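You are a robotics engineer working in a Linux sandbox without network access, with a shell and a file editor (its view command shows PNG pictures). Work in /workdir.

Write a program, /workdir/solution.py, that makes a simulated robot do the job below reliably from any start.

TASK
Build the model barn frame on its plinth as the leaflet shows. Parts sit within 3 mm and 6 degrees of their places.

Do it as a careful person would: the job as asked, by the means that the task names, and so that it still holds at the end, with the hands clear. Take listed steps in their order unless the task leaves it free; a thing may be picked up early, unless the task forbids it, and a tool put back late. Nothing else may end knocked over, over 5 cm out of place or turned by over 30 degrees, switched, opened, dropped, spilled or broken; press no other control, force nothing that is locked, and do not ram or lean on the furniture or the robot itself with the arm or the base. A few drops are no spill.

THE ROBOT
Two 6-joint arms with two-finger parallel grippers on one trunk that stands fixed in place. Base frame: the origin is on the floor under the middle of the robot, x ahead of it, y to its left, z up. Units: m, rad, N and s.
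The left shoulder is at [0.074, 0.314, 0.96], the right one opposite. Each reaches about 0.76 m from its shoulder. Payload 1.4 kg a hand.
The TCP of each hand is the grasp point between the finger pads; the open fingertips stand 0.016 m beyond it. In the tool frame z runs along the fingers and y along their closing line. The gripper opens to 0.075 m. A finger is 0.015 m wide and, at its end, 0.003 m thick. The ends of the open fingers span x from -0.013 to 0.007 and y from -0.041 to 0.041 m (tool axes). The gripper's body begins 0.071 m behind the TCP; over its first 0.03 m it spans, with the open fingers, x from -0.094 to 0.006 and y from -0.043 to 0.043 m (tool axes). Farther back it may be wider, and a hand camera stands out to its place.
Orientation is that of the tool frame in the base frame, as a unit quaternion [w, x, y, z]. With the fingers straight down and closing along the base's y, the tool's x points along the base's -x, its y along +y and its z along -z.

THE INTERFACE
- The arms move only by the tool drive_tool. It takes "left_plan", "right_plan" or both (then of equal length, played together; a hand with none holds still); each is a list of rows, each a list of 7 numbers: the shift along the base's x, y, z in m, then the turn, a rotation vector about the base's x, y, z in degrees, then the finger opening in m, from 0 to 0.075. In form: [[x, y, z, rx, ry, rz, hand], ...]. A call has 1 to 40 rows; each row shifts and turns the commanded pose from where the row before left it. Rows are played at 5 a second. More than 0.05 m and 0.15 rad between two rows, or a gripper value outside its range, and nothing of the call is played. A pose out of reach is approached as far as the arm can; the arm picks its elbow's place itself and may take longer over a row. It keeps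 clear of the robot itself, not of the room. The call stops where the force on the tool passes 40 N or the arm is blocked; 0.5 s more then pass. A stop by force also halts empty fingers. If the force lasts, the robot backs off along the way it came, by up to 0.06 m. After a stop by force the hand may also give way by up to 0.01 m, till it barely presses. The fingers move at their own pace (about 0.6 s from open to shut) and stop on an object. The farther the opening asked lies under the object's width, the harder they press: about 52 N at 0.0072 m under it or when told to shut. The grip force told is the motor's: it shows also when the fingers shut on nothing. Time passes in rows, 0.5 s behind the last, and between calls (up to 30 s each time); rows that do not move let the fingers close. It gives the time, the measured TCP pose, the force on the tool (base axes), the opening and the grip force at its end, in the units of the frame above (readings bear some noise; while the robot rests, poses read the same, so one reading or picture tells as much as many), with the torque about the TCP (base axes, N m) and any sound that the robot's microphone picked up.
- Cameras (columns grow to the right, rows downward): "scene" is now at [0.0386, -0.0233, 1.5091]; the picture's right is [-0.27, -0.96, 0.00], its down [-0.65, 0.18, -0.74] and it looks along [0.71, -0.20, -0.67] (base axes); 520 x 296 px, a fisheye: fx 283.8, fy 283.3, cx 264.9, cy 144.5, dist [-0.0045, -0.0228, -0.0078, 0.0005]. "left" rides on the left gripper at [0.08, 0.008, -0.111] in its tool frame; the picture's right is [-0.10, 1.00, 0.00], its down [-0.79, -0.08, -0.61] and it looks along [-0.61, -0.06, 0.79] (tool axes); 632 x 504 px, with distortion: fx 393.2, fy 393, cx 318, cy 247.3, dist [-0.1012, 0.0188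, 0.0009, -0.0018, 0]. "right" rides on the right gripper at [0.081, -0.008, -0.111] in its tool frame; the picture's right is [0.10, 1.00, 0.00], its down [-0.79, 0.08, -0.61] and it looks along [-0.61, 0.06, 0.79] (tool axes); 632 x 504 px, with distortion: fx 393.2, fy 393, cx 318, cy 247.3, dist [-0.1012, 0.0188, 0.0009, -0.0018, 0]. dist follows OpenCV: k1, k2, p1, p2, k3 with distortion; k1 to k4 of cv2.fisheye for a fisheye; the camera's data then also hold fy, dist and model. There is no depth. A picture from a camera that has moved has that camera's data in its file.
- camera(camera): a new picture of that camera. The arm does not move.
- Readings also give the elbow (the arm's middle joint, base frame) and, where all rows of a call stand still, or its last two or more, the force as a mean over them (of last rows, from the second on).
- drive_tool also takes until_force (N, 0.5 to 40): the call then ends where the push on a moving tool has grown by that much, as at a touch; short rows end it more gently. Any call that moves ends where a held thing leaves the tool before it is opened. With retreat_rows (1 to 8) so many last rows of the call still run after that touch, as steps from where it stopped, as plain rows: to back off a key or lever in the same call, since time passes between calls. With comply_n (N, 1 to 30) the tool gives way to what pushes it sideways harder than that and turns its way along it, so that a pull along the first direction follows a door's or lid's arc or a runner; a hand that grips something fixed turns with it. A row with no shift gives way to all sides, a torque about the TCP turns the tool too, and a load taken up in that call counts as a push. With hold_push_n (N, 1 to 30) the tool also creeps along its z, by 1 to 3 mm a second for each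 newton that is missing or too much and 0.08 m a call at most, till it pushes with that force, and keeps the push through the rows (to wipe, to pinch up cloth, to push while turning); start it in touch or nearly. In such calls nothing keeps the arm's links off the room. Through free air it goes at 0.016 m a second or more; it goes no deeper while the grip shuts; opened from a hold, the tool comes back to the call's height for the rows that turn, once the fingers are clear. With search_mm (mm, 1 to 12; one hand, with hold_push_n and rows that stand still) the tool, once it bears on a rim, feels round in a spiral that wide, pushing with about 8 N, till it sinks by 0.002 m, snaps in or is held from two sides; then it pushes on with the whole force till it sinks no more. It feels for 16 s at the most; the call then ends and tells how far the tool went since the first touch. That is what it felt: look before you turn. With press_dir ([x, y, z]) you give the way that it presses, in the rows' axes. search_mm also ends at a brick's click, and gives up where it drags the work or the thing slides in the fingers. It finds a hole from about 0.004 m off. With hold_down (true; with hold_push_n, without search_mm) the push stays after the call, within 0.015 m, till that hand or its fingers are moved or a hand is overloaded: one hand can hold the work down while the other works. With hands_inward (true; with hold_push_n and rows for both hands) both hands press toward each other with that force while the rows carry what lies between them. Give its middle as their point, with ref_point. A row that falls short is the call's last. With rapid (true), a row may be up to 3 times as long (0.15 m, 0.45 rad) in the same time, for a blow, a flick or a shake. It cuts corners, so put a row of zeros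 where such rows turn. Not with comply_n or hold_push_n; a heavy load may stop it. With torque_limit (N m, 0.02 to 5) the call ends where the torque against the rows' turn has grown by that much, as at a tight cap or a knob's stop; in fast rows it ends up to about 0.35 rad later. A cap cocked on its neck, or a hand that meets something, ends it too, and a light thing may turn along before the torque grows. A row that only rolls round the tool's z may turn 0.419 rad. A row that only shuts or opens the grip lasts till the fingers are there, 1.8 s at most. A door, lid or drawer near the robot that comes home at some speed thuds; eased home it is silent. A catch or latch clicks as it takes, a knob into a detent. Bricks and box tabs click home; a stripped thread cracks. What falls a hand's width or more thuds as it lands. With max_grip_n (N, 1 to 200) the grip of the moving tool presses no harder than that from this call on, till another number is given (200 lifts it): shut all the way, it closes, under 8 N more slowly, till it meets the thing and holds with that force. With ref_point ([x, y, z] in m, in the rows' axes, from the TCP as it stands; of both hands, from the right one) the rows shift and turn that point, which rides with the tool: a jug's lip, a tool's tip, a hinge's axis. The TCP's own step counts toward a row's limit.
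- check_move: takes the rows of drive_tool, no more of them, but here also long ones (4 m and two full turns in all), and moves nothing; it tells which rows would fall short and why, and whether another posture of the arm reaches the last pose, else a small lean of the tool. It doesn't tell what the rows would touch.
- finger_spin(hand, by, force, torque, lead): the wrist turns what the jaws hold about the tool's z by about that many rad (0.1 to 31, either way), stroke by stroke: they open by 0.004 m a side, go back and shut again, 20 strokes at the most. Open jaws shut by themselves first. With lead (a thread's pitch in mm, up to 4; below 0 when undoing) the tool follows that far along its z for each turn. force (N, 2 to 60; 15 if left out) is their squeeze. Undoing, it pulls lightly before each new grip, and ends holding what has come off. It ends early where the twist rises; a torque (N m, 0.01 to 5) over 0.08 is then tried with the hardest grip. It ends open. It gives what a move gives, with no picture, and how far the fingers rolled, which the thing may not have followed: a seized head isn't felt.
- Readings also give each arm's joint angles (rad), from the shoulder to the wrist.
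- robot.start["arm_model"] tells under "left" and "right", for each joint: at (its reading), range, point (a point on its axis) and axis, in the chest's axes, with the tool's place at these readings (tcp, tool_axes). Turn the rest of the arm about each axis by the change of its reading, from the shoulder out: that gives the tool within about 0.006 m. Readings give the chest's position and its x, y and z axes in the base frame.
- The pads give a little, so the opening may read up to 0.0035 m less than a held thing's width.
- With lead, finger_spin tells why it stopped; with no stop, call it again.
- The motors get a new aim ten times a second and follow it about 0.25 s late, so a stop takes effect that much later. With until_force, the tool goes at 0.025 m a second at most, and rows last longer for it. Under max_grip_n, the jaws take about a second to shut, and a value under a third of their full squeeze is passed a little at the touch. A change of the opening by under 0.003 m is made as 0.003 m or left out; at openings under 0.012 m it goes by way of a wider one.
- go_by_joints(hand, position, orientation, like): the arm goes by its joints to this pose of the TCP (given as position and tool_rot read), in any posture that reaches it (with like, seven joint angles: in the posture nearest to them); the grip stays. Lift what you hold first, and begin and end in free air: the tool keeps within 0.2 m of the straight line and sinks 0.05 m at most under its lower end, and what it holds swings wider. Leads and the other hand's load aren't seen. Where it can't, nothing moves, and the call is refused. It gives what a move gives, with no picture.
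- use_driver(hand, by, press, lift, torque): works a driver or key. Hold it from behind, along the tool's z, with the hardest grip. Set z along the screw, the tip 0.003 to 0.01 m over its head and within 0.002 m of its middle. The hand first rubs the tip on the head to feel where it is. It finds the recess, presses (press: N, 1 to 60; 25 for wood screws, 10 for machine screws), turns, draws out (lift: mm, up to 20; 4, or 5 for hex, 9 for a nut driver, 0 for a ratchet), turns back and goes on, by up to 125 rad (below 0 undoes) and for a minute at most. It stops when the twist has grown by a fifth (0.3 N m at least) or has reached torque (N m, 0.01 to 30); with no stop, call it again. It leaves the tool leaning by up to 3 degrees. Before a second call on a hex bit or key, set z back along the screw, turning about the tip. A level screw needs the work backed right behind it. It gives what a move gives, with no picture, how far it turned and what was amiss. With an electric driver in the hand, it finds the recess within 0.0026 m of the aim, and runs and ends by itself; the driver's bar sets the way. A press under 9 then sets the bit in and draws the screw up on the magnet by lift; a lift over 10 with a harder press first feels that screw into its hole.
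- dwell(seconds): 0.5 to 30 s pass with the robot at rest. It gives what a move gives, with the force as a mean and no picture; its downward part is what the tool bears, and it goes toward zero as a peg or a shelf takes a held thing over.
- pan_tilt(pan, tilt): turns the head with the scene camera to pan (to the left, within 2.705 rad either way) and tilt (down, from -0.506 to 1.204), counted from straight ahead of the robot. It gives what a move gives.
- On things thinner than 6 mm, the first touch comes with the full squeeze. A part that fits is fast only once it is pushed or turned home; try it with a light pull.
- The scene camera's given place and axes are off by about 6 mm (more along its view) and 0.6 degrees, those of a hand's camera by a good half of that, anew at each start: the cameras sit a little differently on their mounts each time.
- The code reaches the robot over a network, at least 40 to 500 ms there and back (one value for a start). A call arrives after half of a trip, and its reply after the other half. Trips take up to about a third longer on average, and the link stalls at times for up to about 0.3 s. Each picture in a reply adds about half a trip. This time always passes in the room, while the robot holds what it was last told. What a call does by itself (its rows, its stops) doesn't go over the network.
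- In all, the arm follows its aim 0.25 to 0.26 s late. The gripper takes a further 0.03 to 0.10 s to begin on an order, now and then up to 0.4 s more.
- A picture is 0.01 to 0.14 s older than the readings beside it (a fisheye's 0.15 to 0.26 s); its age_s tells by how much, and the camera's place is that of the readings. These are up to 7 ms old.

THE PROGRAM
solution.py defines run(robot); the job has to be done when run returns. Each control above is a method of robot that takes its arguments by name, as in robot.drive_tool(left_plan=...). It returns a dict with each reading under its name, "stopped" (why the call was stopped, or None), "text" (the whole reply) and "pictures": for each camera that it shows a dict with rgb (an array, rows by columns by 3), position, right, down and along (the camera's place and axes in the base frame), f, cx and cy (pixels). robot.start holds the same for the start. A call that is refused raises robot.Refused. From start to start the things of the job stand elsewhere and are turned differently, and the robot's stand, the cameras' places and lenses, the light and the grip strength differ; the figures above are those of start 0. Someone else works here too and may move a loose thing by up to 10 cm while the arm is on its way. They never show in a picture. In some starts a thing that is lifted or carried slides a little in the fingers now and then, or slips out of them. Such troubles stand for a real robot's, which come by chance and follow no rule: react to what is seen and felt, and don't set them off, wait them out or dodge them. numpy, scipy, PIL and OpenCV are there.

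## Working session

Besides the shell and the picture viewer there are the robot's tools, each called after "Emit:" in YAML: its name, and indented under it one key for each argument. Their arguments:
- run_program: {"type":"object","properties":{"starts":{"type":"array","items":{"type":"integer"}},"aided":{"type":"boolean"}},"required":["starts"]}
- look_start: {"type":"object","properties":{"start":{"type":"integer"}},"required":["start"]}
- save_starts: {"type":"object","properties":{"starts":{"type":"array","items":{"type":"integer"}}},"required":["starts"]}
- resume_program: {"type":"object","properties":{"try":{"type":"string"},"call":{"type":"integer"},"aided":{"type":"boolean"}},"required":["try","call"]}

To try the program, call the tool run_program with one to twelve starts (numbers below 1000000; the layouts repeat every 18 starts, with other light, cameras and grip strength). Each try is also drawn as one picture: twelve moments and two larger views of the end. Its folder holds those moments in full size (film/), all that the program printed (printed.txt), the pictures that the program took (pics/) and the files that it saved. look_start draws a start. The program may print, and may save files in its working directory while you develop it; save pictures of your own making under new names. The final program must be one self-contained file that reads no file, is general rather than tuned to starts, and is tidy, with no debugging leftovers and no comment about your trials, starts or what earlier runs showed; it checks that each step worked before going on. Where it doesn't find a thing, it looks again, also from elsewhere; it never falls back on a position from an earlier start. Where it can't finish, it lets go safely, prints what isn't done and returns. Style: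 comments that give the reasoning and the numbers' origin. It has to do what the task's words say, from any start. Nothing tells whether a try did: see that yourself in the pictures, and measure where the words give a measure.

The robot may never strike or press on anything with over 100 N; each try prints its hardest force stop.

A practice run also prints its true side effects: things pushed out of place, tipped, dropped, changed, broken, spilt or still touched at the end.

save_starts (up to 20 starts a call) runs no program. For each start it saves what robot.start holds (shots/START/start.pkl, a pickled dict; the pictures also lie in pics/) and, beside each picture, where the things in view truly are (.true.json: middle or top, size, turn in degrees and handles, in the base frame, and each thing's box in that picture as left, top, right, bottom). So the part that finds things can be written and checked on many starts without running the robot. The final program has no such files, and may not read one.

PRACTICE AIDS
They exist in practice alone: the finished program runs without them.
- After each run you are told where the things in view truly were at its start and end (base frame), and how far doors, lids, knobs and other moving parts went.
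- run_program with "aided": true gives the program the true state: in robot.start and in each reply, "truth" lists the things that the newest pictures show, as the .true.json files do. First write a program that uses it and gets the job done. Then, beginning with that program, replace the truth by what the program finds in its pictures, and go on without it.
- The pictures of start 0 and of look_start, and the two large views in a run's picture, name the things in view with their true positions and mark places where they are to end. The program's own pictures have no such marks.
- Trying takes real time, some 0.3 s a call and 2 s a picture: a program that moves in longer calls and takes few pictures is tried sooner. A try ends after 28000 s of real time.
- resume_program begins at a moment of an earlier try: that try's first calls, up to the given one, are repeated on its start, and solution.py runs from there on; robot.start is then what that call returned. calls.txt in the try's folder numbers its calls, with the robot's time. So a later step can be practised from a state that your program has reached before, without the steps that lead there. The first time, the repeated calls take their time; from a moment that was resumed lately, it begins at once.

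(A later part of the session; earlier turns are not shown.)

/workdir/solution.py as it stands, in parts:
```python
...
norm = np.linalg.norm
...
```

Emit:
run_program:
  starts: [5012,5013,5014,5015,5016,5017,5018,5019,5020,5021,5022,5023]

```text
start 5012: the program ran to its end; ended at 1019 s after 425 calls; force stops 0; side effects: none; picture: runs/032_start5012/film.png
truly, at the start (base frame, m): barn plinth middle [0.474, 0.109, 0.755], turned -81.0 degrees; barn post middle [0.328, 0.408, 0.805], turned -85.0 degrees; barn post middle [0.333, 0.353, 0.805], turned -85.0 degrees; barn post middle [0.337, 0.298, 0.805], turned -85.0 degrees; barn post middle [0.376, 0.412, 0.805], turned -85.0 degrees; barn post middle [0.38, 0.357, 0.805], turned -85.0 degrees; barn post middle [0.385, 0.302, 0.805], turned -85.0 degrees; wall plate middle [0.41, -0.068, 0.762], turned 4.0 degrees; wall plate middle [0.412, -0.112, 0.762], turned 4.0 degrees; roof truss middle [0.444, 0.362, 0.782], turned -85.0 degrees; roof truss middle [0.499, 0.367, 0.782], turned -85.0 degrees; roof truss middle [0.554, 0.372, 0.782], turned -85.0 degrees; roof purlin middle [0.415, -0.154, 0.765], turned 4.0 degrees; roof purlin middle [0.418, -0.194, 0.765], turned 4.0 degrees; ridge beam middle [0.472, -0.257, 0.763], turned -18.0 degrees; roof lantern middle [0.334, -0.292, 0.772], turned -86.0 degrees
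truly, at the end (base frame, m): barn plinth middle [0.336, 0.094, 0.755], turned -89.0 degrees; barn post middle [0.289, -0.003, 0.811], turned -179.0 degrees; barn post middle [0.384, 0.094, 0.811], turned 91.0 degrees; barn post middle [0.385, -0.002, 0.811], turned -89.0 degrees; barn post middle [0.287, 0.19, 0.811], turned 91.0 degrees; barn post middle [0.288, 0.094, 0.811], turned 91.0 degrees; barn post middle [0.383, 0.19, 0.811], turned -89.0 degrees; wall plate middle [0.289, 0.093, 0.855], turned 91.0 degrees; wall plate middle [0.385, 0.094, 0.855], turned 91.0 degrees; roof truss middle [0.338, -0.002, 0.894], turned -179.0 degrees; roof truss middle [0.337, 0.094, 0.894], turned -179.0 degrees; roof truss middle [0.335, 0.191, 0.894], turned -179.0 degrees; roof purlin middle [0.299, 0.094, 0.902], turned 91.0 degrees; roof purlin middle [0.374, 0.094, 0.902], turned 91.0 degrees; ridge beam middle [0.336, 0.093, 0.931], turned 91.0 degrees; roof lantern middle [0.336, 0.093, 0.957], turned -89.0 degrees
Setback: the lantern is not where it was
The frame is built.

start 5013: the program ran to its end; ended at 1092 s after 487 calls; force stops 0; side effects: none; picture: runs/032_start5013/film.png
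truly, at the start (base frame, m): barn plinth middle [0.477, 0.015, 0.755], turned -91.0 degrees; barn post middle [0.331, 0.309, 0.805], turned -90.0 degrees; barn post middle [0.331, 0.254, 0.805], turned -90.0 degrees; barn post middle [0.331, 0.199, 0.805], turned -90.0 degrees; barn post middle [0.379, 0.309, 0.805], turned -90.0 degrees; barn post middle [0.379, 0.254, 0.805], turned -90.0 degrees; barn post middle [0.379, 0.199, 0.805], turned -90.0 degrees; wall plate middle [0.44, -0.164, 0.762], turned 0.0 degrees; wall plate middle [0.44, -0.208, 0.762], turned 0.0 degrees; roof truss middle [0.443, 0.254, 0.782], turned -90.0 degrees; roof truss middle [0.498, 0.254, 0.782], turned -90.0 degrees; roof truss middle [0.553, 0.254, 0.782], turned -90.0 degrees; roof purlin middle [0.44, -0.25, 0.765], turned 0.0 degrees; roof purlin middle [0.44, -0.29, 0.765], turned 0.0 degrees; ridge beam middle [0.44, -0.331, 0.768], turned 0.0 degrees; roof lantern middle [0.431, -0.382, 0.772], turned 124.0 degrees
truly, at the end (base frame, m): barn plinth middle [0.336, 0.021, 0.755], turned -91.0 degrees; barn post middle [0.287, -0.074, 0.811], turned 179.0 degrees; barn post middle [0.383, -0.075, 0.811], turned -91.0 degrees; barn post middle [0.384, 0.021, 0.811], turned -91.0 degrees; barn post middle [0.385, 0.117, 0.811], turned 89.0 degrees; barn post middle [0.288, 0.022, 0.811], turned -1.0 degrees; barn post middle [0.289, 0.118, 0.811], turned -91.0 degrees; wall plate middle [0.288, 0.022, 0.855], turned 89.0 degrees; wall plate middle [0.385, 0.021, 0.855], turned 89.0 degrees; roof truss middle [0.335, -0.075, 0.894], turned 179.0 degrees; roof truss middle [0.337, 0.022, 0.894], turned 179.0 degrees; roof truss middle [0.338, 0.118, 0.894], turned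 179.0 degrees; roof purlin middle [0.375, 0.021, 0.902], turned 89.0 degrees; roof purlin middle [0.299, 0.021, 0.902], turned 89.0 degrees; ridge beam middle [0.337, 0.021, 0.931], turned 89.0 degrees; roof lantern middle [0.337, 0.021, 0.957], turned -91.0 degrees
Setback: the right arm stopped: stopped in row 10 (right hand): the held thing left the tool; the commanded pose is now the measured one
Setback: the purlin does not go home
The frame is built.

start 5014: the program ran to its end; ended at 950 s after 432 calls; force stops 0; side effects: none; picture: runs/032_start5014/film.png
truly, at the start (base frame, m): barn plinth middle [0.592, 0.012, 0.755], turned -105.0 degrees; barn post middle [0.428, 0.315, 0.805], turned -90.0 degrees; barn post middle [0.428, 0.26, 0.805], turned -90.0 degrees; barn post middle [0.428, 0.205, 0.805], turned -90.0 degrees; barn post middle [0.476, 0.315, 0.805], turned -90.0 degrees; barn post middle [0.476, 0.26, 0.805], turned -90.0 degrees; barn post middle [0.476, 0.205, 0.805], turned -90.0 degrees; wall plate middle [0.54, -0.164, 0.762], turned 0.0 degrees; wall plate middle [0.54, -0.208, 0.762], turned 0.0 degrees; roof truss middle [0.54, 0.26, 0.782], turned -90.0 degrees; roof truss middle [0.595, 0.26, 0.782], turned -90.0 degrees; roof truss middle [0.65, 0.26, 0.782], turned -90.0 degrees; roof purlin middle [0.54, -0.25, 0.765], turned 0.0 degrees; roof purlin middle [0.54, -0.29, 0.765], turned 0.0 degrees; ridge beam middle [0.589, -0.352, 0.759], turned 180.0 degrees; roof lantern middle [0.565, -0.398, 0.772], turned -127.0 degrees
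truly, at the end (base frame, m): barn plinth middle [0.443, -0.01, 0.755], turned -91.0 degrees; barn post middle [0.489, -0.106, 0.811], turned -91.0 degrees; barn post middle [0.491, -0.01, 0.811], turned -91.0 degrees; barn post middle [0.393, -0.105, 0.811], turned 179.0 degrees; barn post middle [0.492, 0.086, 0.811], turned -91.0 degrees; barn post middle [0.395, -0.009, 0.811], turned -91.0 degrees; barn post middle [0.396, 0.087, 0.811], turned -91.0 degrees; wall plate middle [0.395, -0.009, 0.855], turned 89.0 degrees; wall plate middle [0.491, -0.011, 0.855], turned 89.0 degrees; roof truss middle [0.442, -0.106, 0.894], turned 179.0 degrees; roof truss middle [0.443, -0.01, 0.894], turned 179.0 degrees; roof truss middle [0.444, 0.086, 0.894], turned 180.0 degrees; roof purlin middle [0.405, -0.009, 0.902], turned 90.0 degrees; roof purlin middle [0.481, -0.011, 0.902], turned 89.0 degrees; ridge beam middle [0.443, -0.01, 0.931], turned -91.0 degrees; roof lantern middle [0.443, -0.009, 0.957], turned -91.0 degrees
The frame is built.

start 5015: the program ran to its end; ended at 1257 s after 503 calls; force stops 0; side effects: none; picture: runs/032_start5015/film.png
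truly, at the start (base frame, m): barn plinth middle [0.487, 0.061, 0.755], turned -83.0 degrees; barn post middle [0.328, 0.365, 0.805], turned -90.0 degrees; barn post middle [0.328, 0.31, 0.805], turned -90.0 degrees; barn post middle [0.328, 0.255, 0.805], turned -90.0 degrees; barn post middle [0.376, 0.365, 0.805], turned -90.0 degrees; barn post middle [0.376, 0.31, 0.805], turned -90.0 degrees; barn post middle [0.376, 0.255, 0.805], turned -90.0 degrees; wall plate middle [0.44, -0.114, 0.762], turned 0.0 degrees; wall plate middle [0.44, -0.158, 0.762], turned 0.0 degrees; roof truss middle [0.44, 0.31, 0.782], turned -90.0 degrees; roof truss middle [0.495, 0.31, 0.782], turned -90.0 degrees; roof truss middle [0.55, 0.31, 0.782], turned -90.0 degrees; roof purlin middle [0.44, -0.2, 0.765], turned 0.0 degrees; roof purlin middle [0.44, -0.24, 0.765], turned 0.0 degrees; ridge beam middle [0.489, -0.312, 0.759], turned 22.0 degrees; roof lantern middle [0.306, -0.389, 0.754], turned 76.0 degrees
truly, at the end (base frame, m): barn plinth middle [0.331, 0.044, 0.755], turned -91.0 degrees; barn post middle [0.379, 0.043, 0.811], turned 89.0 degrees; barn post middle [0.377, -0.053, 0.811], turned 179.0 degrees; barn post middle [0.281, -0.051, 0.811], turned -1.0 degrees; barn post middle [0.284, 0.141, 0.811], turned 89.0 degrees; barn post middle [0.38, 0.139, 0.811], turned -91.0 degrees; barn post middle [0.283, 0.045, 0.811], turned -1.0 degrees; wall plate middle [0.282, 0.044, 0.855], turned 89.0 degrees; wall plate middle [0.379, 0.043, 0.855], turned 89.0 degrees; roof truss middle [0.329, -0.053, 0.894], turned 179.0 degrees; roof truss middle [0.331, 0.044, 0.894], turned 179.0 degrees; roof truss middle [0.333, 0.14, 0.894], turned 179.0 degrees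; roof purlin middle [0.369, 0.043, 0.902], turned 89.0 degrees; roof purlin middle [0.293, 0.045, 0.902], turned 89.0 degrees; ridge beam middle [0.331, 0.044, 0.931], turned 89.0 degrees; roof lantern middle [0.331, 0.044, 0.957], turned -90.0 degrees
Setback: the right arm stopped: stopped in row 9 (right hand): the held thing left the tool; the commanded pose is now the measured one
The frame is built.

start 5016: the program ran to its end; ended at 1111 s after 503 calls; force stops 0; side effects: none; picture: runs/032_start5016/film.png
truly, at the start (base frame, m): barn plinth middle [0.515, 0.014, 0.755], turned -94.0 degrees; barn post middle [0.385, 0.317, 0.805], turned -87.0 degrees; barn post middle [0.388, 0.262, 0.805], turned -87.0 degrees; barn post middle [0.39, 0.207, 0.805], turned -87.0 degrees; barn post middle [0.433, 0.32, 0.805], turned -87.0 degrees; barn post middle [0.436, 0.265, 0.805], turned -87.0 degrees; barn post middle [0.438, 0.21, 0.805], turned -87.0 degrees; wall plate middle [0.484, -0.167, 0.762], turned -3.0 degrees; wall plate middle [0.481, -0.21, 0.762], turned -3.0 degrees; roof truss middle [0.5, 0.268, 0.782], turned -87.0 degrees; roof truss middle [0.554, 0.271, 0.782], turned -87.0 degrees; roof truss middle [0.609, 0.274, 0.782], turned -87.0 degrees; roof purlin middle [0.478, -0.252, 0.765], turned -3.0 degrees; roof purlin middle [0.476, -0.292, 0.765], turned -3.0 degrees; ridge beam middle [0.473, -0.333, 0.768], turned -3.0 degrees; roof lantern middle [0.471, -0.437, 0.754], turned 32.0 degrees
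truly, at the end (base frame, m): barn plinth middle [0.386, 0.002, 0.755], turned -94.0 degrees; barn post middle [0.427, -0.097, 0.811], turned 176.0 degrees; barn post middle [0.434, -0.001, 0.811], turned -94.0 degrees; barn post middle [0.331, -0.09, 0.811], turned 176.0 degrees; barn post middle [0.441, 0.095, 0.811], turned 86.0 degrees; barn post middle [0.338, 0.006, 0.811], turned -94.0 degrees; barn post middle [0.345, 0.102, 0.811], turned -94.0 degrees; wall plate middle [0.338, 0.006, 0.855], turned 86.0 degrees; wall plate middle [0.434, -0.001, 0.855], turned 86.0 degrees; roof truss middle [0.379, -0.093, 0.894], turned 176.0 degrees; roof truss middle [0.386, 0.003, 0.894], turned 176.0 degrees; roof truss middle [0.393, 0.099, 0.894], turned 176.0 degrees; roof purlin middle [0.349, 0.005, 0.902], turned 86.0 degrees; roof purlin middle [0.424, -0.001, 0.902], turned 86.0 degrees; ridge beam middle [0.387, 0.001, 0.931], turned 86.0 degrees; roof lantern middle [0.386, 0.001, 0.957], turned 86.0 degrees
The frame is built.

start 5017: the program ran to its end; ended at 1202 s after 485 calls; force stops 0; side effects: none; picture: runs/032_start5017/film.png
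truly, at the start (base frame, m): barn plinth middle [0.471, 0.072, 0.755], turned -90.0 degrees; barn post middle [0.343, 0.36, 0.805], turned -91.0 degrees; barn post middle [0.342, 0.305, 0.805], turned -91.0 degrees; barn post middle [0.341, 0.25, 0.805], turned -91.0 degrees; barn post middle [0.391, 0.359, 0.805], turned -91.0 degrees; barn post middle [0.39, 0.304, 0.805], turned -91.0 degrees; barn post middle [0.389, 0.249, 0.805], turned -91.0 degrees; wall plate middle [0.44, -0.114, 0.762], turned 0.0 degrees; wall plate middle [0.44, -0.158, 0.762], turned 0.0 degrees; roof truss middle [0.454, 0.303, 0.782], turned -91.0 degrees; roof truss middle [0.509, 0.302, 0.782], turned -91.0 degrees; roof truss middle [0.564, 0.301, 0.782], turned -91.0 degrees; roof purlin middle [0.44, -0.2, 0.765], turned 0.0 degrees; roof purlin middle [0.44, -0.24, 0.765], turned 0.0 degrees; ridge beam middle [0.44, -0.281, 0.768], turned 0.0 degrees; roof lantern middle [0.262, -0.359, 0.754], turned 113.0 degrees
truly, at the end (base frame, m): barn plinth middle [0.331, 0.057, 0.755], turned -90.0 degrees; barn post middle [0.379, 0.057, 0.811], turned 90.0 degrees; barn post middle [0.379, -0.039, 0.811], turned -180.0 degrees; barn post middle [0.283, -0.039, 0.811], turned 0.0 degrees; barn post middle [0.283, 0.153, 0.811], turned 90.0 degrees; barn post middle [0.379, 0.153, 0.811], turned 90.0 degrees; barn post middle [0.283, 0.057, 0.811], turned 0.0 degrees; wall plate middle [0.283, 0.057, 0.855], turned 90.0 degrees; wall plate middle [0.38, 0.057, 0.855], turned 90.0 degrees; roof truss middle [0.332, -0.038, 0.894], turned 180.0 degrees; roof truss middle [0.331, 0.058, 0.894], turned -180.0 degrees; roof truss middle [0.331, 0.154, 0.894], turned -180.0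 degrees; roof purlin middle [0.293, 0.057, 0.902], turned 90.0 degrees; roof purlin middle [0.369, 0.057, 0.902], turned 90.0 degrees; ridge beam middle [0.332, 0.056, 0.931], turned 90.0 degrees; roof lantern middle [0.332, 0.056, 0.957], turned -90.0 degrees
The frame is built.

start 5018: the program ran to its end; ended at 919 s after 424 calls; force stops 0; side effects: none; picture: runs/032_start5018/film.png
truly, at the start (base frame, m): barn plinth middle [0.471, 0.12, 0.755], turned -84.0 degrees; barn post middle [0.328, 0.415, 0.805], turned -90.0 degrees; barn post middle [0.328, 0.36, 0.805], turned -90.0 degrees; barn post middle [0.328, 0.305, 0.805], turned -90.0 degrees; barn post middle [0.376, 0.415, 0.805], turned -90.0 degrees; barn post middle [0.376, 0.36, 0.805], turned -90.0 degrees; barn post middle [0.376, 0.305, 0.805], turned -90.0 degrees; wall plate middle [0.44, -0.064, 0.762], turned 0.0 degrees; wall plate middle [0.44, -0.108, 0.762], turned 0.0 degrees; roof truss middle [0.44, 0.36, 0.782], turned -90.0 degrees; roof truss middle [0.495, 0.36, 0.782], turned -90.0 degrees; roof truss middle [0.55, 0.36, 0.782], turned -90.0 degrees; roof purlin middle [0.44, -0.15, 0.765], turned 0.0 degrees; roof purlin middle [0.44, -0.19, 0.765], turned 0.0 degrees; ridge beam middle [0.44, -0.231, 0.768], turned 0.0 degrees; roof lantern middle [0.491, -0.283, 0.772], turned -152.0 degrees
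truly, at the end (base frame, m): barn plinth middle [0.331, 0.095, 0.755], turned -91.0 degrees; barn post middle [0.282, 0.0, 0.811], turned 179.0 degrees; barn post middle [0.38, 0.094, 0.811], turned 89.0 degrees; barn post middle [0.378, -0.002, 0.811], turned -91.0 degrees; barn post middle [0.285, 0.192, 0.811], turned 89.0 degrees; barn post middle [0.284, 0.096, 0.811], turned 89.0 degrees; barn post middle [0.382, 0.19, 0.811], turned 89.0 degrees; wall plate middle [0.284, 0.095, 0.855], turned 89.0 degrees; wall plate middle [0.38, 0.094, 0.855], turned 89.0 degrees; roof truss middle [0.33, -0.001, 0.894], turned 179.0 degrees; roof truss middle [0.332, 0.095, 0.894], turned 179.0 degrees; roof truss middle [0.334, 0.191, 0.894], turned 179.0 degrees; roof purlin middle [0.294, 0.096, 0.902], turned 89.0 degrees; roof purlin middle [0.37, 0.094, 0.902], turned 89.0 degrees; ridge beam middle [0.332, 0.094, 0.931], turned 89.0 degrees; roof lantern middle [0.332, 0.094, 0.957], turned -91.0 degrees
The frame is built.

start 5019: the program ran to its end; ended at 976 s after 443 calls; force stops 0; side effects: none; picture: runs/032_start5019/film.png
truly, at the start (base frame, m): barn plinth middle [0.508, 0.06, 0.755], turned 172.0 degrees; barn post middle [0.39, 0.365, 0.805], turned -94.0 degrees; barn post middle [0.386, 0.31, 0.805], turned -94.0 degrees; barn post middle [0.381, 0.255, 0.805], turned -94.0 degrees; barn post middle [0.438, 0.362, 0.805], turned -94.0 degrees; barn post middle [0.434, 0.307, 0.805], turned -94.0 degrees; barn post middle [0.429, 0.252, 0.805], turned -94.0 degrees; wall plate middle [0.478, -0.115, 0.762], turned 5.0 degrees; wall plate middle [0.482, -0.159, 0.762], turned 5.0 degrees; roof truss middle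 [0.497, 0.302, 0.782], turned -94.0 degrees; roof truss middle [0.552, 0.298, 0.782], turned -94.0 degrees; roof truss middle [0.607, 0.294, 0.782], turned -94.0 degrees; roof purlin middle [0.477, -0.19, 0.765], turned -177.0 degrees; roof purlin middle [0.49, -0.24, 0.765], turned 5.0 degrees; ridge beam middle [0.494, -0.281, 0.768], turned 5.0 degrees; roof lantern middle [0.419, -0.388, 0.754], turned 14.0 degrees
truly, at the end (base frame, m): barn plinth middle [0.378, 0.033, 0.755], turned 90.0 degrees; barn post middle [0.33, -0.063, 0.811], turned 180.0 degrees; barn post middle [0.426, 0.033, 0.811], turned -90.0 degrees; barn post middle [0.426, -0.063, 0.811], turned -90.0 degrees; barn post middle [0.33, 0.129, 0.811], turned -90.0 degrees; barn post middle [0.33, 0.033, 0.811], turned -90.0 degrees; barn post middle [0.426, 0.129, 0.811], turned -90.0 degrees; wall plate middle [0.33, 0.033, 0.855], turned 90.0 degrees; wall plate middle [0.426, 0.033, 0.855], turned 90.0 degrees; roof truss middle [0.378, -0.063, 0.894], turned 180.0 degrees; roof truss middle [0.378, 0.033, 0.894], turned -180.0 degrees; roof truss middle [0.379, 0.129, 0.894], turned 180.0 degrees; roof purlin middle [0.417, 0.032, 0.902], turned -90.0 degrees; roof purlin middle [0.341, 0.033, 0.902], turned 90.0 degrees; ridge beam middle [0.379, 0.034, 0.931], turned 90.0 degrees; roof lantern middle [0.379, 0.034, 0.957], turned 90.0 degrees
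The frame is built.

start 5020: the program ran to its end; ended at 1011 s after 432 calls; force stops 0; side effects: none; picture: runs/032_start5020/film.png
truly, at the start (base frame, m): barn plinth middle [0.494, 0.166, 0.755], turned -98.0 degrees; barn post middle [0.328, 0.465, 0.805], turned -90.0 degrees; barn post middle [0.328, 0.41, 0.805], turned -90.0 degrees; barn post middle [0.328, 0.355, 0.805], turned -90.0 degrees; barn post middle [0.376, 0.465, 0.805], turned -90.0 degrees; barn post middle [0.376, 0.41, 0.805], turned -90.0 degrees; barn post middle [0.376, 0.355, 0.805], turned -90.0 degrees; wall plate middle [0.422, -0.011, 0.762], turned -2.0 degrees; wall plate middle [0.421, -0.055, 0.762], turned -2.0 degrees; roof truss middle [0.44, 0.41, 0.782], turned -90.0 degrees; roof truss middle [0.495, 0.41, 0.782], turned -90.0 degrees; roof truss middle [0.55, 0.41, 0.782], turned -90.0 degrees; roof purlin middle [0.419, -0.097, 0.765], turned -2.0 degrees; roof purlin middle [0.418, -0.137, 0.765], turned -2.0 degrees; ridge beam middle [0.436, -0.262, 0.751], turned 178.0 degrees; roof lantern middle [0.477, -0.223, 0.772], turned 144.0 degrees
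truly, at the end (base frame, m): barn plinth middle [0.355, 0.163, 0.755], turned -98.0 degrees; barn post middle [0.416, 0.251, 0.811], turned 82.0 degrees; barn post middle [0.402, 0.156, 0.811], turned 82.0 degrees; barn post middle [0.389, 0.061, 0.811], turned 82.0 degrees; barn post middle [0.321, 0.265, 0.811], turned 82.0 degrees; barn post middle [0.307, 0.17, 0.811], turned 82.0 degrees; barn post middle [0.294, 0.075, 0.811], turned 82.0 degrees; wall plate middle [0.403, 0.156, 0.855], turned -98.0 degrees; wall plate middle [0.307, 0.17, 0.855], turned -98.0 degrees; roof truss middle [0.342, 0.069, 0.894], turned 172.0 degrees; roof truss middle [0.355, 0.163, 0.894], turned 172.0 degrees; roof truss middle [0.368, 0.259, 0.894], turned 172.0 degrees; roof purlin middle [0.317, 0.169, 0.902], turned -98.0 degrees; roof purlin middle [0.393, 0.158, 0.902], turned 82.0 degrees; ridge beam middle [0.355, 0.163, 0.931], turned -98.0 degrees; roof lantern middle [0.354, 0.163, 0.957], turned -98.0 degrees
The frame is built.

start 5021: the program ran to its end; ended at 1189 s after 506 calls; force stops 0; side effects: none; picture: runs/032_start5021/film.png
truly, at the start (base frame, m): barn plinth middle [0.453, 0.129, 0.755], turned 27.0 degrees; barn post middle [0.33, 0.421, 0.805], turned -88.0 degrees; barn post middle [0.332, 0.366, 0.805], turned -88.0 degrees; barn post middle [0.334, 0.311, 0.805], turned -88.0 degrees; barn post middle [0.378, 0.423, 0.805], turned -88.0 degrees; barn post middle [0.38, 0.368, 0.805], turned -88.0 degrees; barn post middle [0.382, 0.313, 0.805], turned -88.0 degrees; wall plate middle [0.464, -0.062, 0.762], turned -6.0 degrees; wall plate middle [0.459, -0.106, 0.762], turned -6.0 degrees; roof truss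 middle [0.444, 0.37, 0.782], turned -88.0 degrees; roof truss middle [0.499, 0.372, 0.782], turned -88.0 degrees; roof truss middle [0.554, 0.374, 0.782], turned -88.0 degrees; roof purlin middle [0.454, -0.148, 0.765], turned -6.0 degrees; roof purlin middle [0.45, -0.188, 0.765], turned -6.0 degrees; ridge beam middle [0.502, -0.241, 0.764], turned 170.0 degrees; roof lantern middle [0.383, -0.283, 0.772], turned -101.0 degrees
truly, at the end (base frame, m): barn plinth middle [0.342, 0.115, 0.755], turned 83.0 degrees; barn post middle [0.401, 0.206, 0.811], turned 83.0 degrees; barn post middle [0.39, 0.11, 0.811], turned 83.0 degrees; barn post middle [0.379, 0.014, 0.811], turned 174.0 degrees; barn post middle [0.305, 0.216, 0.811], turned 83.0 degrees; barn post middle [0.294, 0.121, 0.811], turned 83.0 degrees; barn post middle [0.283, 0.025, 0.811], turned -7.0 degrees; wall plate middle [0.294, 0.121, 0.855], turned 84.0 degrees; wall plate middle [0.39, 0.11, 0.855], turned -96.0 degrees; roof truss middle [0.331, 0.02, 0.894], turned 174.0 degrees; roof truss middle [0.342, 0.116, 0.894], turned 173.0 degrees; roof truss middle [0.353, 0.211, 0.894], turned 173.0 degrees; roof purlin middle [0.304, 0.119, 0.902], turned 84.0 degrees; roof purlin middle [0.38, 0.111, 0.902], turned 84.0 degrees; ridge beam middle [0.342, 0.114, 0.931], turned -96.0 degrees; roof lantern middle [0.342, 0.113, 0.957], turned -96.0 degrees
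Setback: the right arm stopped: stopped in row 11 (right hand): the held thing left the tool; the commanded pose is now the measured one
Setback: the right arm stopped: stopped in row 18 (right hand): the held thing left the tool; the commanded pose is now the measured one
The frame is built.

start 5022: the program ran to its end; ended at 1233 s after 528 calls; force stops 0; side effects: none; picture: runs/032_start5022/film.png
truly, at the start (base frame, m): barn plinth middle [0.561, 0.108, 0.755], turned -97.0 degrees; barn post middle [0.433, 0.42, 0.805], turned -90.0 degrees; barn post middle [0.433, 0.365, 0.805], turned -90.0 degrees; barn post middle [0.432, 0.31, 0.805], turned -90.0 degrees; barn post middle [0.481, 0.419, 0.805], turned -90.0 degrees; barn post middle [0.481, 0.364, 0.805], turned -90.0 degrees; barn post middle [0.48, 0.309, 0.805], turned -90.0 degrees; wall plate middle [0.547, -0.069, 0.762], turned -4.0 degrees; wall plate middle [0.544, -0.113, 0.762], turned -4.0 degrees; roof truss middle [0.545, 0.364, 0.782], turned -90.0 degrees; roof truss middle [0.6, 0.364, 0.782], turned -90.0 degrees; roof truss middle [0.655, 0.364, 0.782], turned -90.0 degrees; roof purlin middle [0.542, -0.155, 0.765], turned -4.0 degrees; roof purlin middle [0.539, -0.195, 0.765], turned -4.0 degrees; ridge beam middle [0.536, -0.235, 0.768], turned -4.0 degrees; roof lantern middle [0.404, -0.279, 0.772], turned 14.0 degrees
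truly, at the end (base frame, m): barn plinth middle [0.439, 0.106, 0.755], turned -89.0 degrees; barn post middle [0.392, 0.01, 0.811], turned -89.0 degrees; barn post middle [0.487, 0.107, 0.811], turned 91.0 degrees; barn post middle [0.488, 0.011, 0.811], turned -89.0 degrees; barn post middle [0.39, 0.202, 0.811], turned -89.0 degrees; barn post middle [0.391, 0.106, 0.811], turned -89.0 degrees; barn post middle [0.486, 0.203, 0.811], turned 91.0 degrees; wall plate middle [0.391, 0.106, 0.855], turned 91.0 degrees; wall plate middle [0.487, 0.107, 0.855], turned 91.0 degrees; roof truss middle [0.441, 0.011, 0.894], turned -180.0 degrees; roof truss middle [0.439, 0.107, 0.894], turned -179.0 degrees; roof truss middle [0.438, 0.202, 0.894], turned -179.0 degrees; roof purlin middle [0.401, 0.106, 0.902], turned 91.0 degrees; roof purlin middle [0.477, 0.107, 0.902], turned 91.0 degrees; ridge beam middle [0.439, 0.108, 0.931], turned 91.0 degrees; roof lantern middle [0.439, 0.108, 0.957], turned 91.0 degrees
Setback: the plinth is not where it was
Setback: the plinth is not where it was
The frame is built.

start 5023: the program ran to its end; ended at 941 s after 409 calls; force stops 0; side effects: none; picture: runs/032_start5023/film.png
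truly, at the start (base frame, m): barn plinth middle [0.419, 0.022, 0.755], turned -99.0 degrees; barn post middle [0.278, 0.315, 0.805], turned -90.0 degrees; barn post middle [0.278, 0.26, 0.805], turned -90.0 degrees; barn post middle [0.278, 0.205, 0.805], turned -90.0 degrees; barn post middle [0.326, 0.315, 0.805], turned -90.0 degrees; barn post middle [0.326, 0.26, 0.805], turned -90.0 degrees; barn post middle [0.326, 0.205, 0.805], turned -90.0 degrees; wall plate middle [0.401, -0.168, 0.762], turned 3.0 degrees; wall plate middle [0.404, -0.212, 0.762], turned 3.0 degrees; roof truss middle [0.39, 0.26, 0.782], turned -90.0 degrees; roof truss middle [0.445, 0.26, 0.782], turned -90.0 degrees; roof truss middle [0.5, 0.26, 0.782], turned -90.0 degrees; roof purlin middle [0.406, -0.254, 0.765], turned 3.0 degrees; roof purlin middle [0.408, -0.294, 0.765], turned 3.0 degrees; ridge beam middle [0.41, -0.335, 0.768], turned 3.0 degrees; roof lantern middle [0.383, -0.393, 0.772], turned -163.0 degrees
truly, at the end (base frame, m): barn plinth middle [0.32, 0.008, 0.755], turned -99.0 degrees; barn post middle [0.367, 0.0, 0.811], turned 81.0 degrees; barn post middle [0.352, -0.095, 0.811], turned -9.0 degrees; barn post middle [0.257, -0.08, 0.811], turned -9.0 degrees; barn post middle [0.382, 0.095, 0.811], turned 81.0 degrees; barn post middle [0.272, 0.015, 0.811], turned -99.0 degrees; barn post middle [0.287, 0.11, 0.811], turned -99.0 degrees; wall plate middle [0.272, 0.015, 0.855], turned 81.0 degrees; wall plate middle [0.368, 0.0, 0.855], turned 81.0 degrees; roof truss middle [0.305, -0.087, 0.894], turned 171.0 degrees; roof truss middle [0.32, 0.008, 0.894], turned 171.0 degrees; roof truss middle [0.335, 0.102, 0.894], turned 171.0 degrees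; roof purlin middle [0.283, 0.013, 0.902], turned 81.0 degrees; roof purlin middle [0.358, 0.002, 0.902], turned 81.0 degrees; ridge beam middle [0.32, 0.008, 0.931], turned 81.0 degrees; roof lantern middle [0.32, 0.007, 0.957], turned 81.0 degrees
The frame is built.
```

```bash
cd /workdir; md5sum solution.py; cat > chk032.py <<'EOF'
import numpy as np
# true end positions as told by the run's reply (mm, degrees): plinth, 6 posts, 2 plates, 3 trusses, 2 purlins, ridge, lantern
D={
5012:"336 94 755 -89;289 -3 811 -179;384 94 811 91;385 -2 811 -89;287 190 811 91;288 94 811 91;383 190 811 -89;289 93 855 91;385 94 855 91;338 -2 894 -179;337 94 894 -179;335 191 894 -179;299 94 902 91;374 94 902 91;336 93 931 91;336 93 957 -89",
5013:"336 21 755 -91;287 -74 811 179;383 -75 811 -91;384 21 811 -91;385 117 811 89;288 22 811 -1;289 118 811 -91;288 22 855 89;385 21 855 89;335 -75 894 179;337 22 894 179;338 118 894 179;375 21 902 89;299 21 902 89;337 21 931 89;337 21 957 -91",
5014:"443 -10 755 -91;489 -106 811 -91;491 -10 811 -91;393 -105 811 179;492 86 811 -91;395 -9 811 -91;396 87 811 -91;395 -9 855 89;491 -11 855 89;442 -106 894 179;443 -10 894 179;444 86 894 180;405 -9 902 90;481 -11 902 89;443 -10 931 -91;443 -9 957 -91",
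5015:"331 44 755 -91;379 43 811 89;377 -53 811 179;281 -51 811 -1;284 141 811 89;380 139 811 -91;283 45 811 -1;282 44 855 89;379 43 855 89;329 -53 894 179;331 44 894 179;333 140 894 179;369 43 902 89;293 45 902 89;331 44 931 89;331 44 957 -90",
5016:"386 2 755 -94;427 -97 811 176;434 -1 811 -94;331 -90 811 176;441 95 811 86;338 6 811 -94;345 102 811 -94;338 6 855 86;434 -1 855 86;379 -93 894 176;386 3 894 176;393 99 894 176;349 5 902 86;424 -1 902 86;387 1 931 86;386 1 957 86",
5017:"331 57 755 -90;379 57 811 90;379 -39 811 -180;283 -39 811 0;283 153 811 90;379 153 811 90;283 57 811 0;283 57 855 90;380 57 855 90;332 -38 894 180;331 58 894 -180;331 154 894 -180;293 57 902 90;369 57 902 90;332 56 931 90;332 56 957 -90",
5018:"331 95 755 -91;282 0 811 179;380 94 811 89;378 -2 811 -91;285 192 811 89;284 96 811 89;382 190 811 89;284 95 855 89;380 94 855 89;330 -1 894 179;332 95 894 179;334 191 894 179;294 96 902 89;370 94 902 89;332 94 931 89;332 94 957 -91",
5019:"378 33 755 90;330 -63 811 180;426 33 811 -90;426 -63 811 -90;330 129 811 -90;330 33 811 -90;426 129 811 -90;330 33 855 90;426 33 855 90;378 -63 894 180;378 33 894 -180;379 129 894 180;417 32 902 -90;341 33 902 90;379 34 931 90;379 34 957 90",
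5020:"355 163 755 -98;416 251 811 82;402 156 811 82;389 61 811 82;321 265 811 82;307 170 811 82;294 75 811 82;403 156 855 -98;307 170 855 -98;342 69 894 172;355 163 894 172;368 259 894 172;317 169 902 -98;393 158 902 82;355 163 931 -98;354 163 957 -98",
5021:"342 115 755 83;401 206 811 83;390 110 811 83;379 14 811 174;305 216 811 83;294 121 811 83;283 25 811 -7;294 121 855 84;390 110 855 -96;331 20 894 174;342 116 894 173;353 211 894 173;304 119 902 84;380 111 902 84;342 114 931 -96;342 113 957 -96",
5022:"439 106 755 -89;392 10 811 -89;487 107 811 91;488 11 811 -89;390 202 811 -89;391 106 811 -89;486 203 811 91;391 106 855 91;487 107 855 91;441 11 894 -180;439 107 894 -179;438 202 894 -179;401 106 902 91;477 107 902 91;439 108 931 91;439 108 957 91",
5023:"320 8 755 -99;367 0 811 81;352 -95 811 -9;257 -80 811 -9;382 95 811 81;272 15 811 -99;287 110 811 -99;272 15 855 81;368 0 855 81;305 -87 894 171;320 8 894 171;335 102 894 171;283 13 902 81;358 2 902 81;320 8 931 81;320 7 957 81",
}
K=[("post",[(a,b,56) for a in(-96,0,96) for b in(-48,48)],0,90),("plate",[(0,-48,100),(0,48,100)],0,180),
   ("truss",[(a,0,139) for a in(-96,0,96)],90,180),("purlin",[(0,-38,147),(0,38,147)],0,180),("ridge",[(0,0,176)],0,180),("lantern",[(0,0,202)],0,180)]
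for s,t in D.items():
    A=np.array([r.split() for r in t.split(';')],float); p=A[0]; c,n=np.cos(np.radians(p[3])),np.sin(np.radians(p[3]))
    L=(A[1:,:3]-p[:3])@np.array([[c,-n,0],[n,c,0],[0,0,1]]); i=0; out=[]; ang=0
    for k,S,y0,per in K:
        d=np.linalg.norm(L[i:i+len(S),None]-np.array(S)[None],axis=2); assert len(set(d.argmin(1)))==len(S)
        ang=max(ang,np.abs((A[1+i:1+i+len(S),3]-p[3]-y0+per/2)%per-per/2).max())
        out.append(f"{k} {d.min(1).max():.1f}"); i+=len(S)
    print(s,*out,f"| turn {ang:.0f}")
EOF
python3 chk032.py; for s in 5013 5021 5022; do echo "== $s"; cat runs/032_start$s/printed.txt; done
```

```text
2c51624ec31f722b86033559d333a134  solution.py
5012 post 1.1 plate 1.3 truss 1.2 purlin 1.2 ridge 1.0 lantern 1.0 | turn 0
5013 post 1.1 plate 1.3 truss 1.4 purlin 1.2 ridge 1.0 lantern 1.0 | turn 0
5014 post 1.1 plate 0.2 truss 0.7 purlin 0.3 ridge 0.0 lantern 1.0 | turn 1
5015 post 0.7 plate 1.3 truss 1.1 purlin 0.3 ridge 0.0 lantern 0.0 | turn 1
5016 post 0.9 plate 0.7 truss 1.3 purlin 1.0 ridge 1.4 lantern 1.0 | turn 0
5017 post 0.0 plate 1.0 truss 1.4 purlin 0.0 ridge 1.4 lantern 1.4 | turn 0
5018 post 1.3 plate 1.3 truss 1.3 purlin 1.1 ridge 1.4 lantern 1.4 | turn 0
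5019 post 0.0 plate 0.0 truss 1.0 purlin 1.4 ridge 1.4 lantern 1.4 | turn 0
5020 post 0.6 plate 0.6 truss 1.1 purlin 0.8 ridge 0.0 lantern 1.0 | turn 0
5021 post 1.6 plate 0.9 truss 1.0 purlin 0.7 ridge 1.0 lantern 2.0 | turn 1
5022 post 1.1 plate 0.8 truss 1.0 purlin 0.7 ridge 2.0 lantern 2.0 | turn 1
5023 post 0.9 plate 0.8 truss 0.8 purlin 1.1 ridge 0.0 lantern 1.0 | turn 0
== 5013
Setback: the right arm stopped: stopped in row 10 (right hand): the held thing left the tool; the commanded pose is now the measured one
Setback: the purlin does not go home
The frame is built.
== 5021
Setback: the right arm stopped: stopped in row 11 (right hand): the held thing left the tool; the commanded pose is now the measured one
Setback: the right arm stopped: stopped in row 18 (right hand): the held thing left the tool; the commanded pose is now the measured one
The frame is built.
== 5022
Setback: the plinth is not where it was
Setback: the plinth is not where it was
The frame is built.
```

View /workdir/runs/032_start5013/film.png

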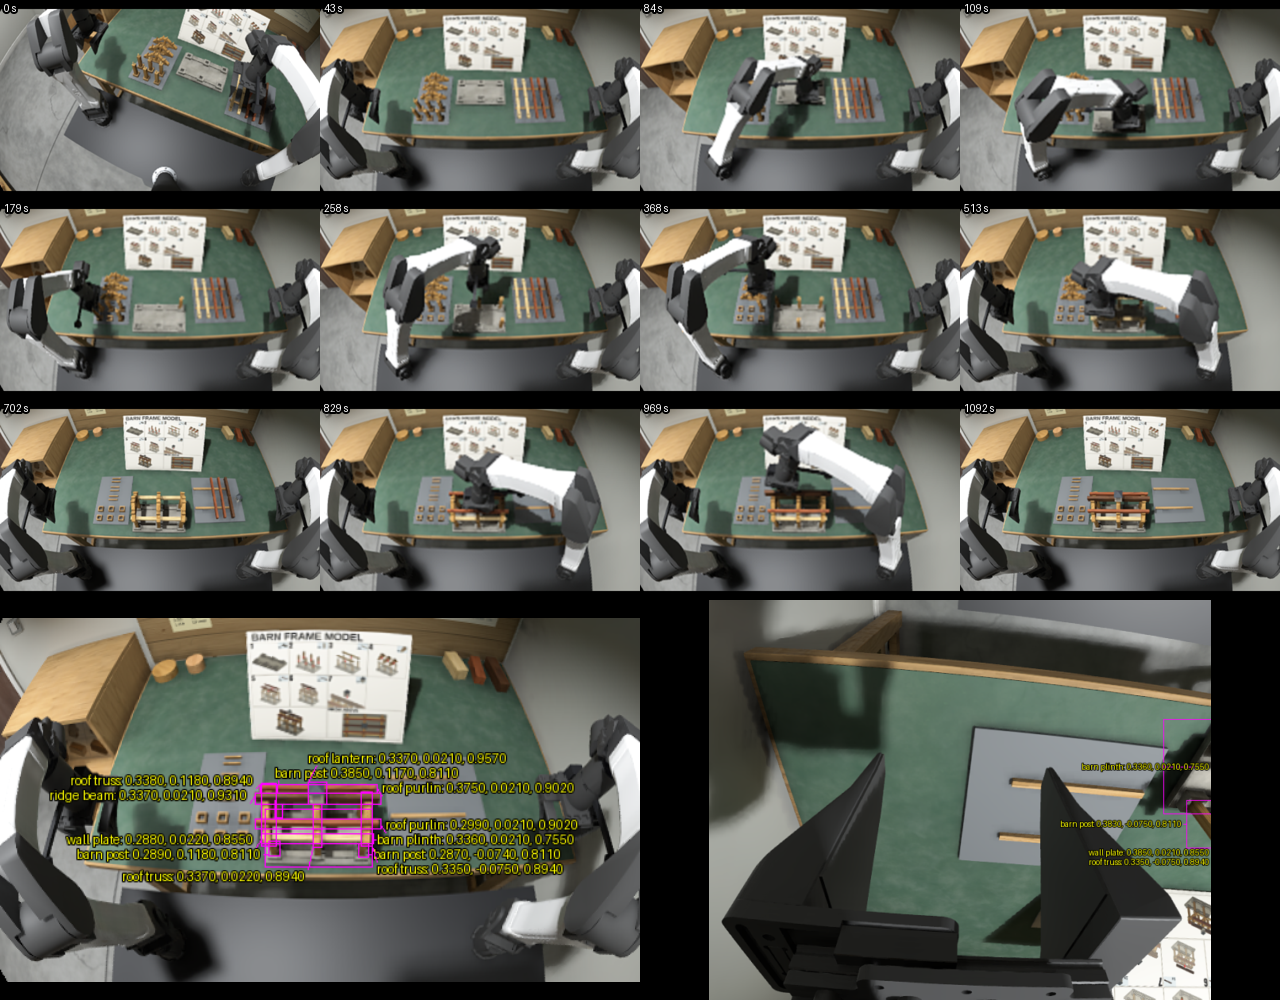

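View /workdir/runs/032_start5021/film.png

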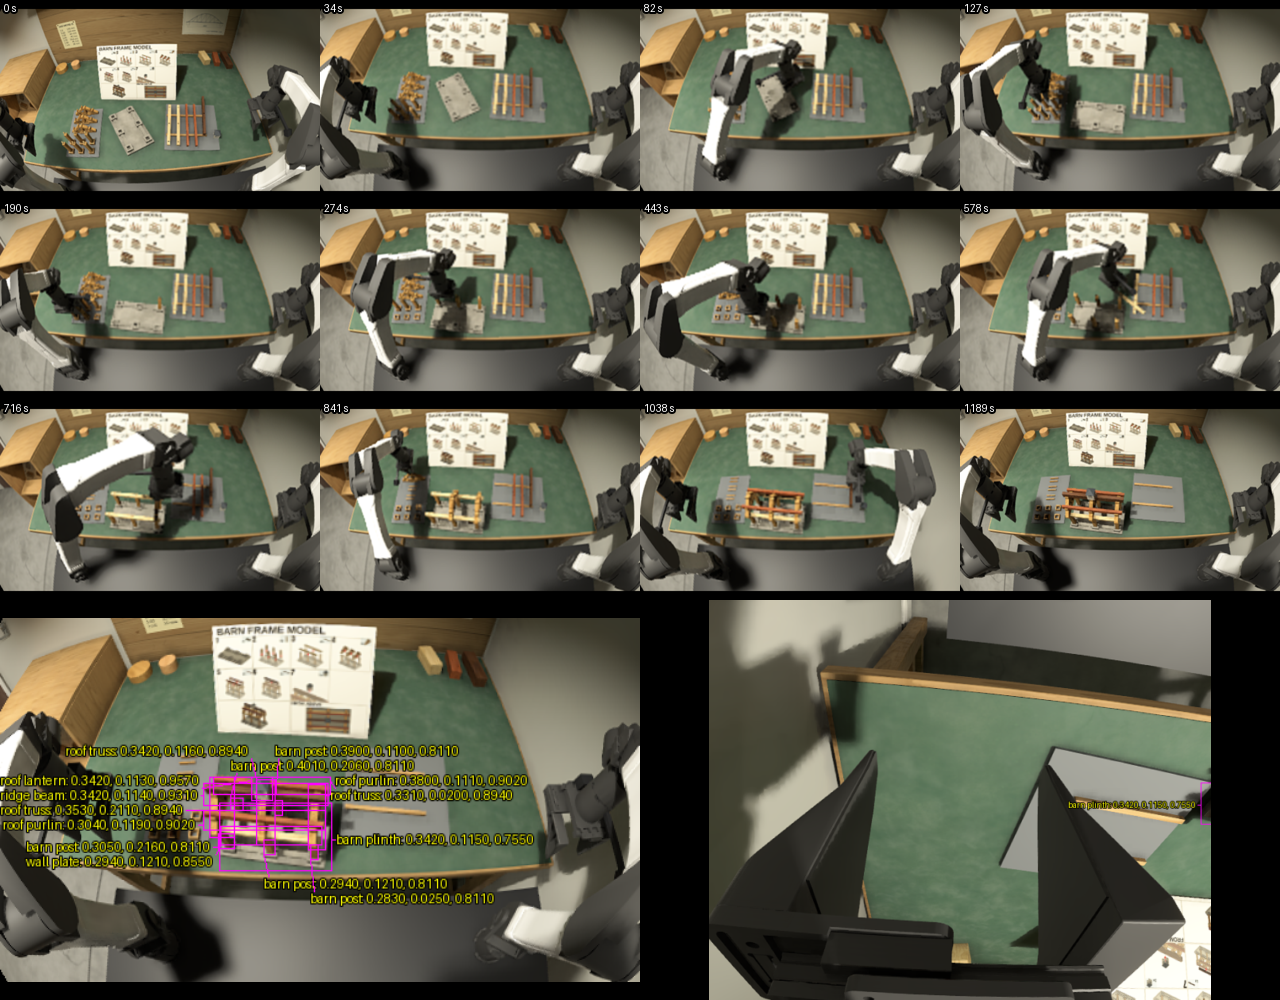

